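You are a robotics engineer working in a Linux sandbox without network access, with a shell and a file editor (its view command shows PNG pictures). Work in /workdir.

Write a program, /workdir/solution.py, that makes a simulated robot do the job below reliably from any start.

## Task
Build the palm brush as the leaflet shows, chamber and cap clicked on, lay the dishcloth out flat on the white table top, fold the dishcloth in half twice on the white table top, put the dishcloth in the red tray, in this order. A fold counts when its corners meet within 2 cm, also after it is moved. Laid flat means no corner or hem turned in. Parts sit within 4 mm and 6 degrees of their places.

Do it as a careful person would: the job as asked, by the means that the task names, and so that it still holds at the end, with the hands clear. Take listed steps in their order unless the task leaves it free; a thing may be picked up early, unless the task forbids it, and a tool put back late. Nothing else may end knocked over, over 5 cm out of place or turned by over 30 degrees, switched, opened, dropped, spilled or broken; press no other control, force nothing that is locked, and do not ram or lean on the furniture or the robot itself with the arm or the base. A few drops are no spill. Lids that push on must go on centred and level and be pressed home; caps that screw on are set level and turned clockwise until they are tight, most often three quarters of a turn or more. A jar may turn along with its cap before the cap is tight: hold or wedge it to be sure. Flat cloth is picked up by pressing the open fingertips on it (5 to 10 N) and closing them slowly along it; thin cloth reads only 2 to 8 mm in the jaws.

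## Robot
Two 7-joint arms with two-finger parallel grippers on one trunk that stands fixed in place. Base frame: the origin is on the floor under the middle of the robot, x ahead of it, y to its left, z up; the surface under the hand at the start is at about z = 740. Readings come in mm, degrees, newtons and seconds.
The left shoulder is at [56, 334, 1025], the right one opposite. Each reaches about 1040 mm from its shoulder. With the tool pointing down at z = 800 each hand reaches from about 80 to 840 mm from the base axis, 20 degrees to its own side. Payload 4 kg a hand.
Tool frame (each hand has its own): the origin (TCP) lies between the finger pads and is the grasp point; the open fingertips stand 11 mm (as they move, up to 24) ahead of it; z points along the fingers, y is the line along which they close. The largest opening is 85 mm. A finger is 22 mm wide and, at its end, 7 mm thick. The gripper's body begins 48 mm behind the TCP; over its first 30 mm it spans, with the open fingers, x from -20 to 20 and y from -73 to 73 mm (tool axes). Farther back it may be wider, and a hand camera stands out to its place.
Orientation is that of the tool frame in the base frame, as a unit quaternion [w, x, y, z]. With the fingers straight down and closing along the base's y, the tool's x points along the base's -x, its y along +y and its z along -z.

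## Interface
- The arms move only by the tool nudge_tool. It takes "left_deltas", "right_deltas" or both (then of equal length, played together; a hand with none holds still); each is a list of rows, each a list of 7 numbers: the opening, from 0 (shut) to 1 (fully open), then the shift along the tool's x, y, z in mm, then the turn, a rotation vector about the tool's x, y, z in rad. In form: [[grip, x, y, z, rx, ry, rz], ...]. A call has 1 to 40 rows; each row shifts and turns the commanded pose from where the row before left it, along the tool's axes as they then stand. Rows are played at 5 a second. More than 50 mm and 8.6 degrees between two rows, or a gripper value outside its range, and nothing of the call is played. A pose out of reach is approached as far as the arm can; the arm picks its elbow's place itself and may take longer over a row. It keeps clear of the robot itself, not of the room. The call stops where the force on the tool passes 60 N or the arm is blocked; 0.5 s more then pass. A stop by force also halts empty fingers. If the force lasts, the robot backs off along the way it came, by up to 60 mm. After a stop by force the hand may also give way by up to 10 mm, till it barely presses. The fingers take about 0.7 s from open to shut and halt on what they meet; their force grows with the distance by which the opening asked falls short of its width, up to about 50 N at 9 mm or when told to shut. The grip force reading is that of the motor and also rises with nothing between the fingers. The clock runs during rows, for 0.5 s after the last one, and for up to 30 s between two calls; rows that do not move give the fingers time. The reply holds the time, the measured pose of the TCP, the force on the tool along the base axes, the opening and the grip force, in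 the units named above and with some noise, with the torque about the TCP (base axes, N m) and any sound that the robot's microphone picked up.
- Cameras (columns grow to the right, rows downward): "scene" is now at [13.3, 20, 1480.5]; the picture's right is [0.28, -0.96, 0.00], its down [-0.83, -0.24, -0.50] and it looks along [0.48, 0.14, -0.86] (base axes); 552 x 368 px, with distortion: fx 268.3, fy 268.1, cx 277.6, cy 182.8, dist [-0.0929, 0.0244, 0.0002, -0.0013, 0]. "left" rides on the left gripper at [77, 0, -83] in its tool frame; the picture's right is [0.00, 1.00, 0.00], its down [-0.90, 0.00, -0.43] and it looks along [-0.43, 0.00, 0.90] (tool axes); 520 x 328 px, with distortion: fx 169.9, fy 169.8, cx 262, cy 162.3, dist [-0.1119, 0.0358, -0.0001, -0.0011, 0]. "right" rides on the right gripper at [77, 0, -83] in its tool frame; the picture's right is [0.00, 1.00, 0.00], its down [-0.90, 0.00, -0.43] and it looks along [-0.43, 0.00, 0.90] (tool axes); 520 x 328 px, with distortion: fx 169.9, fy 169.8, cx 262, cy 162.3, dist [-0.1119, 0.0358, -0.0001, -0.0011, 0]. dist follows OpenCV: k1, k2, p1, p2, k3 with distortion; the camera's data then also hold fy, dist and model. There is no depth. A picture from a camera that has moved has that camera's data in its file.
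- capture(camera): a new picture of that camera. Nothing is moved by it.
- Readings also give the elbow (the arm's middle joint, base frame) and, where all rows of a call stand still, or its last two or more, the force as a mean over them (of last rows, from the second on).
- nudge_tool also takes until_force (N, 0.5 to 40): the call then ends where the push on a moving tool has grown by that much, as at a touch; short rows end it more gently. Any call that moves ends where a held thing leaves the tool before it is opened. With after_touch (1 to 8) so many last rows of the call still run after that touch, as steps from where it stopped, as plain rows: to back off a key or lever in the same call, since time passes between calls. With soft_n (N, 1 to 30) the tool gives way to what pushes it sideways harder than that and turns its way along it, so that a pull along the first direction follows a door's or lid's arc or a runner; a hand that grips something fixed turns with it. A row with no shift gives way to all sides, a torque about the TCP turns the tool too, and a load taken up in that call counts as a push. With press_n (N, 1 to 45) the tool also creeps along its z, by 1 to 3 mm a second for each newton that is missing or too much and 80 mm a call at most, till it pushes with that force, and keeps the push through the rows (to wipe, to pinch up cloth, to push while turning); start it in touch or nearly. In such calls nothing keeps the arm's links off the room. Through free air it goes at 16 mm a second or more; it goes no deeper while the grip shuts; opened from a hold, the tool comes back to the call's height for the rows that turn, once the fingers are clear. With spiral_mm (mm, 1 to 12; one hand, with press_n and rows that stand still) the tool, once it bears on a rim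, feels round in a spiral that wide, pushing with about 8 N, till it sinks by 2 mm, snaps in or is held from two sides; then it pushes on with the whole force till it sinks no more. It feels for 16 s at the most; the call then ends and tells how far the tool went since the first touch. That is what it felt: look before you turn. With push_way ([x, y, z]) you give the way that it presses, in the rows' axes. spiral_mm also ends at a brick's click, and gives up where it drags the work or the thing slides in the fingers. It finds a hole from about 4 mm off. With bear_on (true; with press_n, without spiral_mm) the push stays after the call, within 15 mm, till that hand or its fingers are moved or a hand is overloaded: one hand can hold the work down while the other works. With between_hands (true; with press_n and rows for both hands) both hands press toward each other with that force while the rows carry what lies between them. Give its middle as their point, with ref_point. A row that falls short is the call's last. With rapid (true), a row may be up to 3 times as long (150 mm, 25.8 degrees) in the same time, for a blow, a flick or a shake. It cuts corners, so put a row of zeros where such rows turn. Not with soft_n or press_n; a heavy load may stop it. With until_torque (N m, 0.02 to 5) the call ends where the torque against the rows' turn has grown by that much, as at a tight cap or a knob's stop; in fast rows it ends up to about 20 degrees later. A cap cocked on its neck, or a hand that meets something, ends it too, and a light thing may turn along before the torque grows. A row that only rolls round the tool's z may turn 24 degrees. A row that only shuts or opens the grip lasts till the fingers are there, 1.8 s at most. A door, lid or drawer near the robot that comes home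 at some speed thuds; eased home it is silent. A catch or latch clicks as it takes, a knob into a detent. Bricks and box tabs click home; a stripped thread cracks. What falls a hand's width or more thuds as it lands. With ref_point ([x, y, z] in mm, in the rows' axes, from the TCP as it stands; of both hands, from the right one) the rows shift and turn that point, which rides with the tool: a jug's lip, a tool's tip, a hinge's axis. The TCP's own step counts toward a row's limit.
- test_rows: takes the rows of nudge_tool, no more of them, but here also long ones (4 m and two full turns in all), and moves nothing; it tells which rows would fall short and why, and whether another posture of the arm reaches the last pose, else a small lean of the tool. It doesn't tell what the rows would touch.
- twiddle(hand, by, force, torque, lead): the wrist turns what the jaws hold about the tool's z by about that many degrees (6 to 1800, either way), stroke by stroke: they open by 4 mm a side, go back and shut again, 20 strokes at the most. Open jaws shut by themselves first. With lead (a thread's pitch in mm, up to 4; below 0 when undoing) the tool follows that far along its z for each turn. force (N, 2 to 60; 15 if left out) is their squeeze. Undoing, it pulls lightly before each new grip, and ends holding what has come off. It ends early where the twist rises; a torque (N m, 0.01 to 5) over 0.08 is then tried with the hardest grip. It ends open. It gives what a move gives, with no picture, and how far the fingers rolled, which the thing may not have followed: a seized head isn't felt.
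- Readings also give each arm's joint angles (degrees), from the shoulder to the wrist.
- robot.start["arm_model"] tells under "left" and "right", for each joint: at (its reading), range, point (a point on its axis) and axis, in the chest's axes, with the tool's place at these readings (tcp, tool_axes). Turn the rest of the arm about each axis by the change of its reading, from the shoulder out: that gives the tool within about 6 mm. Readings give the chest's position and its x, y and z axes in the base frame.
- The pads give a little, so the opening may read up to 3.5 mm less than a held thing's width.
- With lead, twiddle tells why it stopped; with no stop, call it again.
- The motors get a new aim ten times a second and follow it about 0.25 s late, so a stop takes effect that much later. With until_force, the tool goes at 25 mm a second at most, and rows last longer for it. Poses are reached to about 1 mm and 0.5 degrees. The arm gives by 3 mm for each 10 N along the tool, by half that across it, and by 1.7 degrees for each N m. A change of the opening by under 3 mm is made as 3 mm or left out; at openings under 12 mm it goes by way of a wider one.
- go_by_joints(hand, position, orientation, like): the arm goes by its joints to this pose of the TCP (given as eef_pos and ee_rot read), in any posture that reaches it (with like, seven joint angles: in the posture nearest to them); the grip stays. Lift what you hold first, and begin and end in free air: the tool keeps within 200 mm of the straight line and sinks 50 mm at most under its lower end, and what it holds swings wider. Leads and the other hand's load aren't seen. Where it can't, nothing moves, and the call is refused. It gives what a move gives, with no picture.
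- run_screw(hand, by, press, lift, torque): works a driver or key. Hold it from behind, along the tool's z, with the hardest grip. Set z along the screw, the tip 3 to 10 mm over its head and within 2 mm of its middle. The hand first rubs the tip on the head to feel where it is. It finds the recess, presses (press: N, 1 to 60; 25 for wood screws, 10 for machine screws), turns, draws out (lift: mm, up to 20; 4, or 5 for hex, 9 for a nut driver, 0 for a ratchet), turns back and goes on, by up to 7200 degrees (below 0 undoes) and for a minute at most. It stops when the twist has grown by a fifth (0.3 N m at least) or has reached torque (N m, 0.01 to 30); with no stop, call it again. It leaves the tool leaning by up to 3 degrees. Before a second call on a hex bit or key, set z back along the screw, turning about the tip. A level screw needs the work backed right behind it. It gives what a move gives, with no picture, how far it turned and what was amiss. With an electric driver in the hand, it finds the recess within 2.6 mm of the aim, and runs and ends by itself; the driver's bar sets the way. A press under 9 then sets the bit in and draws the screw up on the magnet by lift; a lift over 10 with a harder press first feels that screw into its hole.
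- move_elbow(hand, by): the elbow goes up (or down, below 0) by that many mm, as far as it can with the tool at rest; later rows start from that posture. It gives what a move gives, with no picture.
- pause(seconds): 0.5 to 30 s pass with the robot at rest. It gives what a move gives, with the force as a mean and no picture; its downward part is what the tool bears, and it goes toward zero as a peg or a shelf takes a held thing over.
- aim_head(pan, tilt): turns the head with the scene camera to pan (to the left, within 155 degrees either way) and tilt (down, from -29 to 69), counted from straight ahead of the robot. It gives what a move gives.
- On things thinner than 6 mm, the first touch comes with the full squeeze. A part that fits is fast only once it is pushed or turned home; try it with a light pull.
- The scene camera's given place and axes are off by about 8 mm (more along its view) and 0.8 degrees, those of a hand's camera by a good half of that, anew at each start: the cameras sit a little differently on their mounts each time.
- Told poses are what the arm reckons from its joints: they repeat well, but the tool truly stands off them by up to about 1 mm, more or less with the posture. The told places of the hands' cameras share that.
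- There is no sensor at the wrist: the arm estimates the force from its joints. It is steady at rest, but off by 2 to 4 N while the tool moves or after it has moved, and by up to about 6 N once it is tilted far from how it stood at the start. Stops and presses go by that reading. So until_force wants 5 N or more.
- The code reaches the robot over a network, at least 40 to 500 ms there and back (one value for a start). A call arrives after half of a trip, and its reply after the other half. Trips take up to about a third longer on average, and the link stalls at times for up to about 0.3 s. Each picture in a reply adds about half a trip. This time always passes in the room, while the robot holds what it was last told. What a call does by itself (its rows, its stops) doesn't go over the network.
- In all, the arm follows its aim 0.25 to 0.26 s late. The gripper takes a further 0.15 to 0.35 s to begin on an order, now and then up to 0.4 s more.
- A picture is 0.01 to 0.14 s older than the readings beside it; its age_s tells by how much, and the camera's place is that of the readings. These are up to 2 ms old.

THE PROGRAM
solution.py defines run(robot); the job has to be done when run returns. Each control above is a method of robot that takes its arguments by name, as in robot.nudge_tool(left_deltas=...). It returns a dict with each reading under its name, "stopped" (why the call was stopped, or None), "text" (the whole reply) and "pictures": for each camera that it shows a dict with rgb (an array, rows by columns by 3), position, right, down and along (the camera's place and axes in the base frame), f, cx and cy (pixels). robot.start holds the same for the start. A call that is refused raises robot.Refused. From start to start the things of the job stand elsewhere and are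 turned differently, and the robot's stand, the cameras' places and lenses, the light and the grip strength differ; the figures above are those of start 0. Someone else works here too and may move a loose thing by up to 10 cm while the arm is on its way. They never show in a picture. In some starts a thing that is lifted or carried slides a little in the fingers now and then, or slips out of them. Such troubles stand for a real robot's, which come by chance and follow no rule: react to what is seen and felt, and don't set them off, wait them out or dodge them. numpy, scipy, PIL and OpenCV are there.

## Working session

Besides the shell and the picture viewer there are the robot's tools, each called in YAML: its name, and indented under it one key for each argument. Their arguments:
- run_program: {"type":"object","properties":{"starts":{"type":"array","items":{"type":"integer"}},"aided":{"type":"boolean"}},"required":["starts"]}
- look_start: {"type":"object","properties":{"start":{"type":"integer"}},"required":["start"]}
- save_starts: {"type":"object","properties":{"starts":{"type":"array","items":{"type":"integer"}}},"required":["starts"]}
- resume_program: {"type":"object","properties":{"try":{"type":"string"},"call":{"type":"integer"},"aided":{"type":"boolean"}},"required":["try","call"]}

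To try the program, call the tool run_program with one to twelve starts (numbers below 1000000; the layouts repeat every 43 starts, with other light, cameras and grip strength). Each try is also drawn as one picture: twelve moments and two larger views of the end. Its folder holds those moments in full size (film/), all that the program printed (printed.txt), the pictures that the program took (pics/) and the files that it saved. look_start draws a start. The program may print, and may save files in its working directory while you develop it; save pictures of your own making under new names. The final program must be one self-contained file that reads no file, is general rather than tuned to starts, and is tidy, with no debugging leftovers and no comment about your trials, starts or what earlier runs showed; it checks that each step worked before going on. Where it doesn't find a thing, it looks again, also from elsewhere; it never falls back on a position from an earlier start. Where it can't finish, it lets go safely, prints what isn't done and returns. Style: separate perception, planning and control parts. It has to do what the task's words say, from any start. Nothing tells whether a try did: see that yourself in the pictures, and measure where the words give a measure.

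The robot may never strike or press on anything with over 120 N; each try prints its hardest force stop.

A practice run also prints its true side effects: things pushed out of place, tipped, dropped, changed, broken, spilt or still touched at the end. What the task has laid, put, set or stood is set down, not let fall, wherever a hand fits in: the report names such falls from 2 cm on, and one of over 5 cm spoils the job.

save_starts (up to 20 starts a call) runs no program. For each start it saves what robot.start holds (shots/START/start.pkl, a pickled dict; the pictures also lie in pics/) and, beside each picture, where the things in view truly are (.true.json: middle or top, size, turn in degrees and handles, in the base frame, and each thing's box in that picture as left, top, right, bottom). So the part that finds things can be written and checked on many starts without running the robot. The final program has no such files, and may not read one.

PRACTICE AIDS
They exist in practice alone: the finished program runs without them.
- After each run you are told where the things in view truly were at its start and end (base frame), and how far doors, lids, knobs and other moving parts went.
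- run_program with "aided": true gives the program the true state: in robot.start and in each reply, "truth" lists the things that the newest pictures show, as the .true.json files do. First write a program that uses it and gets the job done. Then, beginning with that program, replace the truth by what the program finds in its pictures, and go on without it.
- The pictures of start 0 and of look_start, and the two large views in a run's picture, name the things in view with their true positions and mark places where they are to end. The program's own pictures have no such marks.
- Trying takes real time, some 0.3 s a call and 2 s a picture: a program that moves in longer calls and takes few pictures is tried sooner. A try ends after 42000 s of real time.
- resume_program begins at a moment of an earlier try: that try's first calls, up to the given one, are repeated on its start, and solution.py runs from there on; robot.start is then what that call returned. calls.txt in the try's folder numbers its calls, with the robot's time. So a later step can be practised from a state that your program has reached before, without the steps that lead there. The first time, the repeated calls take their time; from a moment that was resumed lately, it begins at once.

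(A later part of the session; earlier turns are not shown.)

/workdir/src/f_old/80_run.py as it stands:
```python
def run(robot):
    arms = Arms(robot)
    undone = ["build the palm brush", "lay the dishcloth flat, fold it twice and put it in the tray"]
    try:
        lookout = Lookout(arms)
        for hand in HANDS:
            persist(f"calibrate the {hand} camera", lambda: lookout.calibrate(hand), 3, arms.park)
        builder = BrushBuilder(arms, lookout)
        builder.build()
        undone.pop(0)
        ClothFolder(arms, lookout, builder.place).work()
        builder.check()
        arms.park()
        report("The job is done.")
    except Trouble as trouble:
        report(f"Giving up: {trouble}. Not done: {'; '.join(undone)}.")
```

```bash
cd /workdir && cat mk && wc -l f/*.py
```

```text
#!/bin/bash
cd /workdir
python - "$@" <<'P'
import sys,glob
s='\n\n'.join(open(f).read().rstrip('\n')+'\n' for f in sorted(glob.glob('f/*.py')))
if len(sys.argv)>1: s+='\n\n'+open('d/common.py').read()+''.join('\n'+open('d/'+n+'.py').read() for n in sys.argv[1:])
open('solution.py','w').write(s); compile(s,'solution.py','exec')
P
    42 f/00_head.py
   122 f/10_geometry.py
   148 f/20_view.py
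    72 f/25_tray.py
   109 f/27_parts.py
   189 f/30_cloth.py
    96 f/50_reach.py
    43 f/52_brushplan.py
   348 f/54_clothplan.py
   178 f/56_edgeplan.py
   221 f/60_control.py
   113 f/62_fingers.py
    83 f/70_job.py
   210 f/72_brush.py
   295 f/74_cloth.py
    21 f/80_run.py
  2290 total
```

```bash
cd /workdir && cat f/74_cloth.py f/80_run.py
```

```text
class ClothFolder:
    """Spreads the dishcloth, folds it twice and lays it in the tray."""

    def __init__(self, arms, lookout, brush):
        self.arms, self.lookout, self.brush, self.hands = arms, lookout, brush, ClothHands(arms)
        tray = lookout.search(find_tray, "tray")
        self.bench = Bench(persist("measure the table", self.measure_table, 3, arms.park), tray, brush)
        self.expected = None  # where the cloth should be
        self.lengths = None  # of the folded cloth's left and right sides
        self.folds = 0
        self.turns = 0  # quarter turns since the last fold
        self.draws = 0  # since the cloth was last lifted
        self.smoothed = self.squared = False  # likewise
        self.hangs = 0  # by anything but two open corners
        self.flaws = 0  # how often smoothing has not made it flat
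        self.misses = 0  # of a hand that was to hang it
        self.setbacks = 0  # how often the present step has gone wrong

    def work(self):
        persist("slide the dishcloth", lambda: self.slide(self.locate()), 3, self.recover)
        self.finish()

    def finish(self):
        for _ in range(40):
            self.setbacks = 0
            if persist("go on with the dishcloth", self.advance, 5, self.recover):
                return
        raise Trouble("the dishcloth does not come to lie as it should")

    def advance(self):
        """Look at the cloth and do the step that it calls for; return whether it lies folded in the tray."""
        cloth = self.survey()
        step = self.next_step(cloth)
        if step:
            step(cloth)
        return step is None

    def next_step(self, cloth):
        frame, depths = cloth.frame(90), self.bench.tray.depths(cloth.outline)
        if np.mean(depths > 0) > 0.1:
            if self.folds == 2 and depths.min() > -4 and frame.fits((118, 180), (118, 180), 30):
                return None if self.smoothed else self.neaten
            return self.fetch
        if not self.smoothed and frame.fits((272, 312), (272, 312), 24) and cloth.area > 0.93 * CLOTH_SIDE ** 2:
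            return self.smooth
        if frame.fits((281, 308), (281, 308), 14.5) and cloth.area > 0.955 * CLOTH_SIDE ** 2:
            return self.fold_once if self.squared else self.square
        hidden = 45 if cloth.outline[:, 0].min() < self.bench.table.front + 6 else 0
        if self.folds == 1 and frame.fits((132, 165), (280 - hidden, 315), 25):
            return self.fold_again
        if self.folds == 2 and frame.fits((118, 180), (118 - hidden, 180), 30):
            return self.turn if self.turns < 2 else self.put_in_tray
        return self.spread

    # Looking

    def measure_table(self):
        rough = self.lookout.search(find_table, "table")
        self.arms.fly(survey_poses(np.array([rough.front + 70, rough.right + 140]), 900))
        table = refine_table([self.arms.look(hand) for hand in HANDS], rough)
        if table is None:
            raise Trouble("its edges are not to be seen")
        return table

    def update_tray(self):
        """Look for the tray without moving; return whether it stands where it stood."""
        old = self.bench.tray
        tray = find_tray(*map(self.arms.look, HANDS)) or find_tray(self.arms.look("scene"))
        if tray is None:
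            raise Trouble("the tray is not to be seen")
        if norm(tray.centre - old.centre) < 10 and abs(wrap(tray.yaw - old.yaw, 90)) < 6:
            return True
        self.bench = Bench(self.bench.table, tray, self.brush)
        return False

    def locate(self):
        return self.lookout.search(lambda view: find_cloth([view], self.bench.table, 3.0), "dishcloth")

    def survey(self):
        """Look at the cloth with both hands' cameras."""
        centre = self.locate().centre if self.expected is None else self.expected
        self.expected = None
        if any(map(self.arms.wound, HANDS)):
            self.arms.park()
        for z in (872, 900, 950):
            self.arms.fly(survey_poses(centre, z), over=872)
            self.arms.raise_elbows(22)
            cloth = find_cloth([self.arms.look(hand) for hand in HANDS], self.bench.table)
            if cloth and cloth.whole:
                self.expected = cloth.centre
                return cloth
            centre = (cloth or self.locate()).centre
        raise Trouble("the cloth is not wholly in view")

    def approach(self, poses, cloth):
        """Bring the open fingers down to the cloth and make sure that it still lies as it was seen."""
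        self.arms.fly({hand: pose.raised(45) for hand, pose in poses.items()}, over=865)
        self.arms.move({hand: pose.raised(12) for hand, pose in poses.items()}, step=12.0)
        self.confirm(cloth)

    def confirm(self, cloth):
        now = find_cloth([self.arms.look(hand) for hand in HANDS], self.bench.table)
        if now is None or cloth.likeness(now) < 0.3:
            raise Trouble("the cloth has been moved")

    # Spreading

    def slide(self, cloth):
        goal = plan_slide(cloth, self.bench)
        self.arms.fly({"left": parked("left")})
        pose = Pose.at_tip(at_height(cloth.centre, TABLE_Z + 14), -90, width=40.0)
        self.hands.drag(sliding({"right": reaching("right", pose)}, [goal - cloth.centre]))
        self.expected = goal + [40, 0]

    def spread(self, cloth):
        """Hang the cloth by two open corners. Where it has none, draw some out, or else hang it by what sticks out."""
        self.folds = 0
        plans = plans_for_spreading(cloth, self.bench, 1 + self.setbacks, clean=True)
        if not plans:
            drawing = plan_drawing(cloth, self.bench) if self.draws < 2 else None
            if drawing:
                return self.draw_apart(cloth, *drawing)
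            plans = plans_for_spreading(cloth, self.bench, 1 if self.smoothed else 1 + self.hangs % 3, clean=False)
            self.hangs += 1
        if not plans:
            return self.slide(cloth)
        self.flaws += self.smoothed
        return self.turn_over(*plans[-1]) if self.smoothed and self.flaws % 2 == 0 else self.hang(*plans[-1])

    def fetch(self, cloth):
        """Lift a cloth that lies badly on the tray back onto the free table."""
        if not self.update_tray():
            return
        pose = plan_fetch(cloth, self.bench)
        self.arms.park(["left"])
        self.arms.fly({"right": pose.raised(50)})
        self.hands.pinch({"right": pose}, 8)
        self.let_go(trail=True)

    def draw_apart(self, cloth, way, shift):
        self.draws += 1
        self.hands.drag(way)
        self.expected = cloth.centre + shift * 2 / 3

    def hang(self, pinches, hold, stroke=SPREADING):
        """Take the cloth up with both hands, let it hang and lay it out; return whether both hands got it."""
        arms, hands = self.arms, self.hands
        lay = plan_lay(hold, stroke, self.bench)
        arms.fly({hand: pose.raised(50) for hand, pose in pinches.items()}, over=865)
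        hands.pinch(pinches, 9)
        if len(hands.holding()) < 2:
            report("dishcloth: a hand missed it")
            self.misses += 1
            self.let_go(trail=self.misses % 3 == 0)
            return False
        arms.move({hand: reaching(hand, pose.spread(0).raised(110)) for hand, pose in pinches.items()}, step=20.0)
        hands.carry(replace(hold, middle=(hold.middle + lay.centre) / 2), lay)
        lay = hands.stretch(lay)
        hands.lay_down(lay)
        hands.unpinch({hand: unit(lay.hold.forward + toward(lay.hold.line) * SIDE[hand]) for hand in HANDS})
        self.draws, self.smoothed, self.squared = 0, False, False
        self.expected = lay.centre
        return True

    def turn_over(self, pinches, hold):
        """Lay the cloth on its other face, where a corner that stays folded under can be stroked open."""
        if self.hang(pinches, hold, TURNING_OVER):
            self.smooth_corners(self.survey().frame(90), NEAR if hold.way > 0 else FAR, DOG_EAR)

    def smooth(self, cloth):
        """Stroke the corners of the spread cloth flat."""
        self.smoothed = True
        for corners in (FAR, NEAR):
            self.smooth_corners(cloth.frame(90), corners, ONE_LAYER)

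    def square(self, cloth):
        self.squared, way = True, plan_squaring(cloth.frame(90), self.bench)
        if way:
            self.hands.drag(way)

    def smooth_corners(self, frame, corners, stroke):
        ways = {hand: frame.outward(index) for hand, index in corners.items()}
        poses = {hand: plan_smoothing(hand, frame.corners[index], ways[hand], stroke, self.bench)
                 for hand, index in corners.items()}
        poses = {hand: pose for hand, pose in poses.items() if pose}
        if poses:
            self.hands.smooth(poses, ways, stroke)

    # Folding

    def fold_once(self, cloth):
        """Take the flat cloth by the middles of two opposite hems, so that it hangs doubled, and lay it down."""
        hands, hold = self.hands, hold_across(cloth.frame(90))
        pinches, lay = hold.pinches(TABLE_Z + 8, 0, 40.0), plan_lay(hold, FIRST_FOLD, self.bench)
        self.approach(pinches, cloth)
        hands.pinch(pinches, 8)
        hands.check()
        self.folds, self.expected = 1, lay.centre
        hands.carry(hold, lay)
        hands.lay_down(lay)
        hands.leave(lay)

    def take_near_end(self, cloth):
        """Take the folded cloth's near end if it lies ready, and return how it lay; else slide it that way."""
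        frame, front = cloth.frame(90), self.bench.table.front
        if cloth.outline[:, 0].min() > front + 6 or self.lengths is None:
            self.lengths = frame.sides[[1, 3]]
        folded = Folded.seen(frame, self.lengths, front)
        slide = folded.slide(self.bench.lane)
        if slide:
            starts, ends = slide
            way = plan_presses(starts, ends, self.bench)
            if way and self.setbacks % 2 == 0:
                self.expected = cloth.centre + (ends - starts).mean(axis=0)
                self.hands.drag(way)
            else:
                self.reposition(frame, 0)
            return None
        self.arms.raise_elbows(8)
        self.arms.fly(folded.hold().entering()[0], over=865)
        self.confirm(cloth)
        self.hands.take_by_faces(folded.hold())
        return folded

    def fold_again(self, cloth):
        """Turn the near end of the doubled cloth over onto the far one."""
        folded = self.take_near_end(cloth)
        if folded:
            hold, target = folded.hold(), folded.fold_target()
            self.folds, self.turns, self.expected = 2, 0, target.ahead(-60).middle
            self.arms.move(*hold.flipping(target)[:3], step=15.0, turn=8.0)
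            self.hands.check()
            target = target.shifted(cloth.shift_at(folded.far[1] + [-22, 18], self.arms.look("right")))
            *arc, down = hold.flipping(target)[3:]
            self.arms.move(*arc, step=15.0, turn=8.0)
            self.arms.move(down, step=8.0)
            self.hands.put_down(target, ON_TABLE)

    def turn(self, cloth):
        """Turn the folded cloth by a quarter, to bring its corners toward the robot."""
        self.reposition(cloth.frame(90), -90)
        self.turns += 1

    def reposition(self, frame, turn):
        self.expected = np.array([self.bench.table.front + 85 + frame.sides.max() / 2, self.bench.lane])
        self.hands.drag(plan_turning(frame, self.expected, turn))

    def put_in_tray(self, cloth):
        """Take the folded cloth by its open end, which keeps its corners together, and lay it in the tray."""
        folded, arms = self.take_near_end(cloth), self.arms
        if folded:
            hold, length = replace(folded.hold(), span=folded.hold().span - SLACK), folded.hanging_length()
            arms.move(*hold.lifting(length), step=15.0, turn=8.0)
            self.hands.check()
            start, target = self.bring_to_tray(hold.ahead(80), length)
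            self.expected, self.smoothed = target.middle, False
            arms.move(*start.landing(target), step=10.0, turn=8.0)
            self.hands.put_down(target.ahead(LANDED), IN_TRAY)

    def neaten(self, cloth):
        """Stroke down the corners, which the grip has bent up."""
        self.smoothed = True
        self.arms.fly({"right": parked("right")})
        self.smooth_corners(cloth.frame(90), {"left": FAR["left"]}, ALL_LAYERS)

    def bring_to_tray(self, hold, length):
        """Carry the hanging cloth up to the tray, wherever it stands now; return the holds before it and over it."""
        for _ in range(4):
            target = hold.over(self.bench.tray)
            start = target.before_edge(self.bench.table.front)
            self.arms.move(*hold.carrying(start, length), step=20.0)
            self.hands.check()
            if self.update_tray():
                return start, target
            hold = start
        raise Trouble("the tray does not stay in its place")

    # Recovering

    def recover(self):
        self.setbacks += 1
        persist("let go of the dishcloth", self.let_go, 3, lambda: self.arms.rise(HANDS, 30))

    def let_go(self, trail=False):
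        """Open the hands. If one has lifted the cloth, or is told to trail it, it first draws it out on the table."""
        arms = self.arms
        high = [hand for hand in self.hands.holding() if trail or arms.pose(hand).tip[2] > TABLE_Z + 60][-1:]
        free = [hand for hand in HANDS if hand not in high]
        with suppress(Trouble):
            arms.set_width(free, 35)
            arms.rise(free, 40)
        for hand in high:
            self.expected, self.folds, self.draws = self.bench.middle, 0, 0
            arms.park(free)
            self.hands.trail(hand, plan_trail(hand, self.bench))
STEPS = ("build the palm brush", "lay the dishcloth flat", "fold it twice", "put it in the tray")


def run(robot):
    arms, built, folder = Arms(robot), False, None
    try:
        lookout = Lookout(arms)
        for hand in HANDS:
            persist(f"calibrate the {hand} camera", lambda: lookout.calibrate(hand), 3, arms.park)
        builder = BrushBuilder(arms, lookout)
        builder.build()
        built = True
        folder = ClothFolder(arms, lookout, builder.place)
        folder.work()
        if builder.check():
            report("The job is done.")
    except Trouble as trouble:
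        done = built + (folder.folds if folder else 0)
        report(f"Giving up: {trouble}. Not done: {', '.join(STEPS[done:])}.")
    with suppress(Trouble):
        arms.park()
```

```bash
cd /workdir && ./mk && wc -l solution.py && cp -r f src/f_143 && cat f/54_clothplan.py
```

```text
2320 solution.py
class Bench:
    """The free part of the white table and what stands around it."""

    def __init__(self, table, tray, brush):
        self.table, self.tray = table, tray
        rim = np.vstack([np.linspace(a, b, 30) for a, b in zip(tray.corners, np.roll(tray.corners, 1, axis=0))])
        beside = grid_of((table.front + 270, table.right - 130), (800, table.right - 29), 20.0).reshape(-1, 2)
        self.columns = np.vstack([at_height(rim, TRAY_RIM_Z), at_height(beside, TABLE_Z + 42),
                                  columns_of(brush, DISH.diameter / 2, TABLE_Z + DISH.height),
                                  columns_of(brush, HEAD.diameter / 2, BRUSH_TOP_Z)])
        self._nearest = cKDTree(self.columns[:, :2])

    @cached_property
    def middle(self):
        """The middle of the place where the cloth is spread."""
        return plan_lay(WIDE_HOLD, SPREADING, self).centre

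    @cached_property
    def lane(self):
        """The y at which there is most room to fold the cloth from the front edge."""
        def merit(y):
            hold = SideHold(np.array([self.table.front - EDGE_GAP, y]), 90.0, CLOTH_SIDE / 2 - 2 * SIDE_BITE)
            target = hold.ahead(CLOTH_SIDE - 22)
            gap = min(map(self.clearance, hold.entering() + hold.flipping(target) + target.leaving(ON_TABLE)))
            strain = max(abs(pose.lean[0]) for stop in hold.entering() for pose in stop.values())
            return min(gap, 25) - 10 * strain - 0.03 * abs(y - FIRST_FOLD.home[1])
        return float(max(np.arange(self.table.right + 110, -170, 10), key=merit))

    def room(self, points):
        """The least distance from any of these points to an edge of the free table."""
        x, y = points.T
        edges = np.minimum.reduce([x - self.table.front, y - self.table.right, LEAFLET_FOOT + 10 - x])
        return float(np.minimum(edges, self._nearest.query(points)[0]).min())

    def clearance(self, poses):
        """The least distance from the hands to their surroundings and to each other."""
        gaps = [Obstacles(self.columns, pose.tip[:2]).clearance(pose) for pose in poses.values()]
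        return min(*gaps, gap_between(poses)) if len(poses) == 2 else gaps[0]


def pitched(hand, pose):
    """The pose, leant about its closing line as reach demands; the lowest ends of the fingertips stay put."""
    pitch = reaching(hand, pose, toward(pose.yaw)).lean - pose.lean
    return Pose.at_tip(pose.tip + tip_edge(pitch), pose.yaw, pose.lean + pitch, pose.width)


@dataclass(frozen=True)
class Hold:
    """How the hands have the cloth between them; line is the heading from the right hand to the left."""

    turns: tuple  # each hand's yaw, less the line
    span: float
    middle: np.ndarray = None
    line: float = 90.0
    way: int = 1  # the cloth is laid down toward line + 90 * way
    aside: float = 0.0  # how far to the left of the hands' middle it hangs

    @property
    def forward(self):
        return toward(self.line + 90 * self.way)

    def _ideal(self, z, lean, width):
        for hand, turn in zip(HANDS, self.turns):
            tip = self.middle + toward(self.line) * SIDE[hand] * self.span / 2
            yield hand, Pose.at_tip(at_height(tip, z), self.line + turn, self.forward * lean, width)

    def poses(self, z, lean=0.0, width=0.0):
        """Both hands with their wrists leaning forward, more or less as reach demands."""
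        along = self.forward if lean else None
        return {hand: reaching(hand, pose, along) for hand, pose in self._ideal(z, lean, width)}

    def pinches(self, z, lean, width):
        """Both hands about to take the cloth."""
        return {hand: pitched(hand, pose) for hand, pose in self._ideal(z, lean, width)}

    def between(self, left, right):
        return replace(self, span=norm(left - right), middle=(left + right) / 2, line=heading(left - right))


OPEN_CORNER = 0.8  # the quality from which a corner counts as lying open
CORNER_FLAP, CORNER_BITE = 20.0, 48.0  # the cloth beyond the fingers and between them
WIDE_HOLD = Hold((0, -180), CLOTH_SIDE - 24)  # cameras toward each other


@dataclass(frozen=True)
class Smoothing:
    """A stroke of one opening finger out over a corner, while the other finger pins the cloth."""

    inset: float  # from the corner to where it starts
    length: float
    pull: float  # how far the pinning finger follows
    roll: float  # below 0, the stroking finger only skims the cloth
    height: float  # of the cloth above the table


ONE_LAYER = Smoothing(36, 50, 6, 0, 0)
DOG_EAR = Smoothing(54, 66, 0, -1.5, 0)
ALL_LAYERS = Smoothing(42, 40, 0, -2.5, 10)


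@dataclass(frozen=True)
class Stroke:
    """The way of the fingertips as they lay the cloth down and leave it.

    Its stops are (mm ahead of where they let go, height, forward lean).
    """

    down: tuple
    opening: float
    away: tuple
    covers: tuple  # the laid cloth's extent: behind, ahead and across
    home: tuple = ()  # where its middle lies best for the next step
    lines: tuple = ()


SPREADING = Stroke(((-305, 300, 0), (-290, 272, 0), (-225, 228, 0), (-25, 22, 0), (0, 7, 0)), 35,
                   ((0, 40, 0),), (262, 34, 296), (492, -220), (90,))
TURNING_OVER = Stroke(((212, 300, 0), (197, 272, 0), (132, 228, 0), (-46, 44, 0), (0, 7, 0)), 35,
                      ((0, 40, 0),), (50, 160, 296), (492, -220), (90,))
FIRST_FOLD = Stroke(((-270, 160, 0), (-155, 122, 5), (-25, 32, 18), (0, 9, 25)), 26,
                    ((20, 22, 25), (20, 70, 10)), (128, 20, 296), (430, -220), (5,))


@dataclass(frozen=True)
class Lay:
    """A stroke placed on the table; the hold is that at which the hands let go."""

    hold: Hold
    stroke: Stroke

    @staticmethod
    def around(centre, line, hold, stroke):
        """The lay that leaves the cloth's middle at centre."""
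        hold = replace(hold, line=line)
        return Lay(replace(hold, middle=2 * centre - Lay(replace(hold, middle=centre), stroke).centre), stroke)

    @property
    def centre(self):
        hold, (behind, ahead, _) = self.hold, self.stroke.covers
        return hold.middle + hold.forward * (ahead - behind) / 2 + toward(hold.line) * hold.aside

    def _hold_at(self, ahead):
        return replace(self.hold, middle=self.hold.middle + self.hold.forward * ahead)

    def stops(self, stops, width=0.0):
        return [self._hold_at(ahead).poses(TABLE_Z + height, lean, width) for ahead, height, lean in stops]

    def way_from(self, hold):
        """The stops that lead from above where the cloth was taken to the start of the stroke."""
        ahead, height, lean = self.stroke.down[0]
        start = self._hold_at(ahead)
        return [replace(start, middle=hold.middle + (start.middle - hold.middle) * share,
                        line=hold.line + (start.line - hold.line) * share).poses(TABLE_Z + height, lean * share)
                for share in (0, 0.25, 0.5, 0.75, 1)]

    def footprint(self):
        behind, ahead, across = self.stroke.covers
        shares = grid_of((-0.5, -0.5), (0.51, 0.51), 0.1).reshape(-1, 2)
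        return self.centre + shares * [behind + ahead, across] @ [self.hold.forward, toward(self.hold.line)]

    def ease(self, bench):
        """The hands' least clearance on the way, less a charge for leaning otherwise than planned."""
        stroke = self.stroke
        try:
            stops = self.stops([stroke.down[0]]) + self.stops([stroke.down[-1], stroke.away[0]], stroke.opening)
        except Trouble:
            return -100.0
        strain = max(abs(norm(pose.lean) - stroke.down[-1][2]) for pose in stops[1].values())
        return min(12.0, *(bench.clearance(stop) for stop in stops)) - 0.3 * strain * (stroke is FIRST_FOLD)


def plan_lay(hold, stroke, bench):
    """The best place on the table for a stroke."""
    lays = [Lay.around(np.array(stroke.home) + shift, line, hold, stroke) for line in stroke.lines
            for shift in grid_of((-45, -210), (76, 1), 15.0).reshape(-1, 2)]
    ranked = sorted(((1.5 * min(bench.room(lay.footprint()), 32) - 0.08 * norm(lay.centre - stroke.home)
                      - 0.3 * abs(lay.centre[0] - stroke.home[0]) * (stroke is not FIRST_FOLD)
                      - 0.1 * abs(lay.hold.line - stroke.lines[0]), lay) for lay in lays), key=lambda pair: -pair[0])
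    best = -math.inf, None
    for merit, lay in ranked:
        if merit + 2 * 12 > best[0]:
            best = max(best, (merit + 2 * lay.ease(bench), lay), key=lambda pair: pair[0])
    return best[1]


def hold_across(frame):
    """The hold just inside the middles of the flat cloth's left and right hems."""
    left, right = frame.middles[[1, 3]]
    inset = unit(left - right) * 12
    return WIDE_HOLD.between(left - inset, right + inset)


def closing_along(hand, place, way, width, roll=0.0):
    """The poses that the hand can take on the table at a place, closing along this way."""
    poses = []
    for yaw in (heading(way) + 90, heading(way) - 90):
        pose = Pose.at_tip(at_height(place, TABLE_Z + 8), unwound(hand, place, yaw), way * roll, width)
        if 8 < wrist_turn(hand, place, pose.yaw) < 335:
            with suppress(Trouble):
                poses.append(pitched(hand, pose))
    return poses


def corner_pinches(hand, corner):
    """The poses that close along a corner's diagonal.

    The cloth creases readily across the corners where a pale hem meets a blue one, so both fingers
    go on it there and leave the tip free. At the stiffer corners the outer finger stays on the table.
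    """
    flap, roll = (-12.0, 2.2) if corner.even else (CORNER_FLAP, 0.0)
    place = corner.place - corner.outward * (flap + CORNER_BITE / 2)
    return closing_along(hand, place, corner.outward, CORNER_BITE, roll)


def plan_smoothing(hand, corner, outward, stroke, bench):
    """The closed hand just inside a corner, from where it can open out over the tip; None if there is no room."""
    def merit(pose):
        opening = [pose.shifted(at_height(outward * (width / 2 + stroke.pull), -8)).spread(width)
                   for width in np.linspace(0, stroke.length, 6)]
        gap = min(12.0, *(bench.clearance({hand: stop}) for stop in opening))
        return gap - 0.01 * abs(wrist_turn(hand, pose.tcp, pose.yaw) - 170)
    poses = closing_along(hand, corner - outward * stroke.inset, outward, 0.0, stroke.roll)
    best = max((pose.raised(stroke.height) for pose in poses), key=merit, default=None)
    return best if best and merit(best) > 2 else None


def plan_squaring(frame, bench):
    """The stops that stretch the flat cloth's shorter diagonal; None if it lies square enough.

    The halves of a cloth that lies askew would be shifted along each other when it is folded.
    """
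    excess = norm(frame.corners[0] - frame.corners[2]) - norm(frame.corners[1] - frame.corners[3]) + 4
    ends = frame.corners[[1, 3] if excess > 0 else [2, 0]]
    outward = np.outer([1, -1], unit(ends[0] - ends[1]))
    starts, stretch = ends - outward * 50, min(9 + 0.7 * abs(excess), 24)
    return plan_presses(starts, starts + outward * stretch / 2, bench) if abs(excess) > 4 else None


def corner_pairs(cloth):
    """Pairs of corners (left, right) to hang the cloth from, best first, each with its merit and way to lay."""
    pairs = []
    for left, right in itertools.permutations(cloth.extremes(), 2):
        across = left.place - right.place
        skew, span = abs(wrap(heading(across) - 90)), norm(across)
        if skew < 65 and 120 < span < CLOTH_SIDE + 25:
            way = -1 if left_of(across) @ (cloth.centre - right.place) > 0 else 1
            beyond = ((cloth.outline - right.place) @ left_of(unit(across)) * way).max()
            merit = left.quality + right.quality + span / 400 - beyond / 150 - skew / 200 - 0.1 * way
            pairs.append((merit, way, (left, right)))
    return sorted(pairs, key=lambda pair: -pair[0])


def plan_hanging(corners, way, centre, bench):
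    """The pinches at two corners and the hold that hangs the cloth from them; None if there is no room."""
    plans = []
    for pair in itertools.product(*map(corner_pinches, HANDS, corners)):
        yaws = [pose.yaw + wrap(SIDE[hand] * (90 + 45 * way) - heading(corner.outward))
                for hand, pose, corner in zip(HANDS, pair, corners)]
        left, right = (pose.tip[:2] for pose in pair)
        hold = Hold(tuple(yaw - 90 for yaw in yaws), min(norm(left - right), 230), (left + right) / 2,
                    way=way, aside=24.0 * (corners[1].even - corners[0].even))
        pinches = dict(zip(HANDS, pair))
        turns = [wrist_turn(hand, [x, centre[1] + SIDE[hand] * 120], yaw)
                 for x in (335, 650) for hand, yaw in zip(HANDS, yaws)]
        gap = min(bench.clearance(pinches), bench.clearance(replace(hold, middle=centre).poses(1000)))
        if gap > 6 and all(5 < turn < 338 for turn in turns) and max(norm(pose.lean) for pose in pair) < 32:
            winding = sum(abs(abs(yaw) - 90) for yaw in yaws)
            plans.append((min(gap, 20) - 0.02 * winding, pinches, hold))
    return max(plans, key=lambda plan: plan[0])[1:] if plans else None


def plans_for_spreading(cloth, bench, count, clean):
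    """The best few pinches and holds for hanging the cloth; if clean, only by neighbouring corners that lie open."""
    plans = (plan_hanging((left, right), way, bench.middle, bench) for _, way, (left, right) in corner_pairs(cloth)
             if not clean or (min(left.quality, right.quality) >= OPEN_CORNER and left.even != right.even))
    return list(itertools.islice(filter(None, plans), count))


def plan_trail(hand, bench):
    """The poses that hang the cloth from one hand and draw it out on the table."""
    direction = -50
    yaw = unwound(hand, bench.middle, direction + SIDE[hand] * 90)
    tips = [at_height(bench.middle + toward(direction) * ahead, TABLE_Z + height)
            for ahead, height in ((-150, 430), (-160, 385), (-115, 300), (90, 22), (110, 7))]
    return [reaching(hand, Pose.at_tip(tip, yaw)) for tip in tips]


def sliding(poses, shifts):
    """The stops of a straight slide."""
    count = math.ceil(max(map(norm, shifts)) / 12)
    return [{hand: pose.shifted(at_height(shift * share, 0.0)) for (hand, pose), shift in zip(poses.items(), shifts)}
            for share in np.linspace(0, 1, count + 1)]


def plan_presses(starts, ends, bench):
    """The stops by which the closed hands can slide between these places, clear of all else; or None."""
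    if any(left[1] < right[1] - 50 for left, right in (starts, ends)):
        return None  # the arms would cross
    options, apart = [], min(norm(left - right) for left, right in (starts, ends))
    for hand, start, end in zip(HANDS, starts, ends):
        away = unit(unit(start - starts.mean(axis=0)) + [0, SIDE[hand]]) * 15 * ramp(apart, 240, 140)
        poses = []
        for yaw in usable_yaws(hand, start, 45)[1:]:
            leans = [reaching(hand, Pose.at_tip(at_height(place, TABLE_Z), yaw, away)).lean for place in (start, end)]
            lean = max(leans, key=lambda lean: norm(lean - away))
            poses.append([Pose.at_tip(at_height(place, TABLE_Z + 10), yaw, lean) for place in (start, end)])
        options.append(poses)

    def gap(pair):
        return min(bench.clearance(dict(zip(HANDS, stop))) for stop in zip(*pair))
    best = max(itertools.product(*options), key=lambda pair: min(gap(pair), 15)
               - 0.02 * sum(abs(way[0].yaw - SIDE[hand] * 120) for hand, way in zip(HANDS, pair)))
    return sliding({hand: way[0] for hand, way in zip(HANDS, best)}, ends - starts) if gap(best) > 6 else None


def plan_drawing(cloth, bench):
    """The stops that draw two tips of the cloth apart and away from the rest of it, and their mean shift; or None."""
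    for _, way, corners in corner_pairs(cloth)[:6]:
        starts = np.array([corner.place - corner.outward * 12 for corner in corners])
        x = np.clip(-way * ((-way * starts[:, 0]).max() + 25), bench.table.front + 60, 640)
        ends = np.array([[x, bench.middle[1] + SIDE[hand] * 135] for hand in HANDS])
        stops = plan_presses(starts, ends, bench)
        if stops and np.linalg.norm(ends - starts, axis=1).max() > 20:
            return stops, (ends - starts).mean(axis=0)
    return None


def plan_slide(cloth, bench):
    """Where to slide a heap: toward the robot, so that its far corners trail out of it."""
    x = np.clip(cloth.centre[0] - 140, max(bench.table.front + 110, 400), 470)
    return np.array([x, min(max(cloth.centre[1], bench.table.right + 190), bench.middle[1])])


def plan_fetch(cloth, bench):
    """The right hand's pinch on the cloth that keeps farthest from the tray's rim and closes along it."""
    tray, places = bench.tray, cloth.centre + (cloth.outline - cloth.centre) * 0.7
    place = places[np.abs(tray.depths(places)).argmax()]
    along = tray.axes[np.abs(tray.axes @ (place - tray.centre)).argmin()]
    poses = [pose.raised(14) for pose in closing_along("right", place, along, 36.0)]
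    poses = [pose for pose in poses if bench.clearance({"right": pose}) > 3]
    if not poses:
        raise Trouble("there is no room to take the cloth off the tray")
    return poses[0]


def survey_poses(centre, z):
    """Both hands above the cloth, each camera taking in one half of it."""
    return {hand: camera_above(hand, centre + [0, SIDE[hand] * 68], z, SIDE[hand] * 90, 0.0) for hand in HANDS}
```

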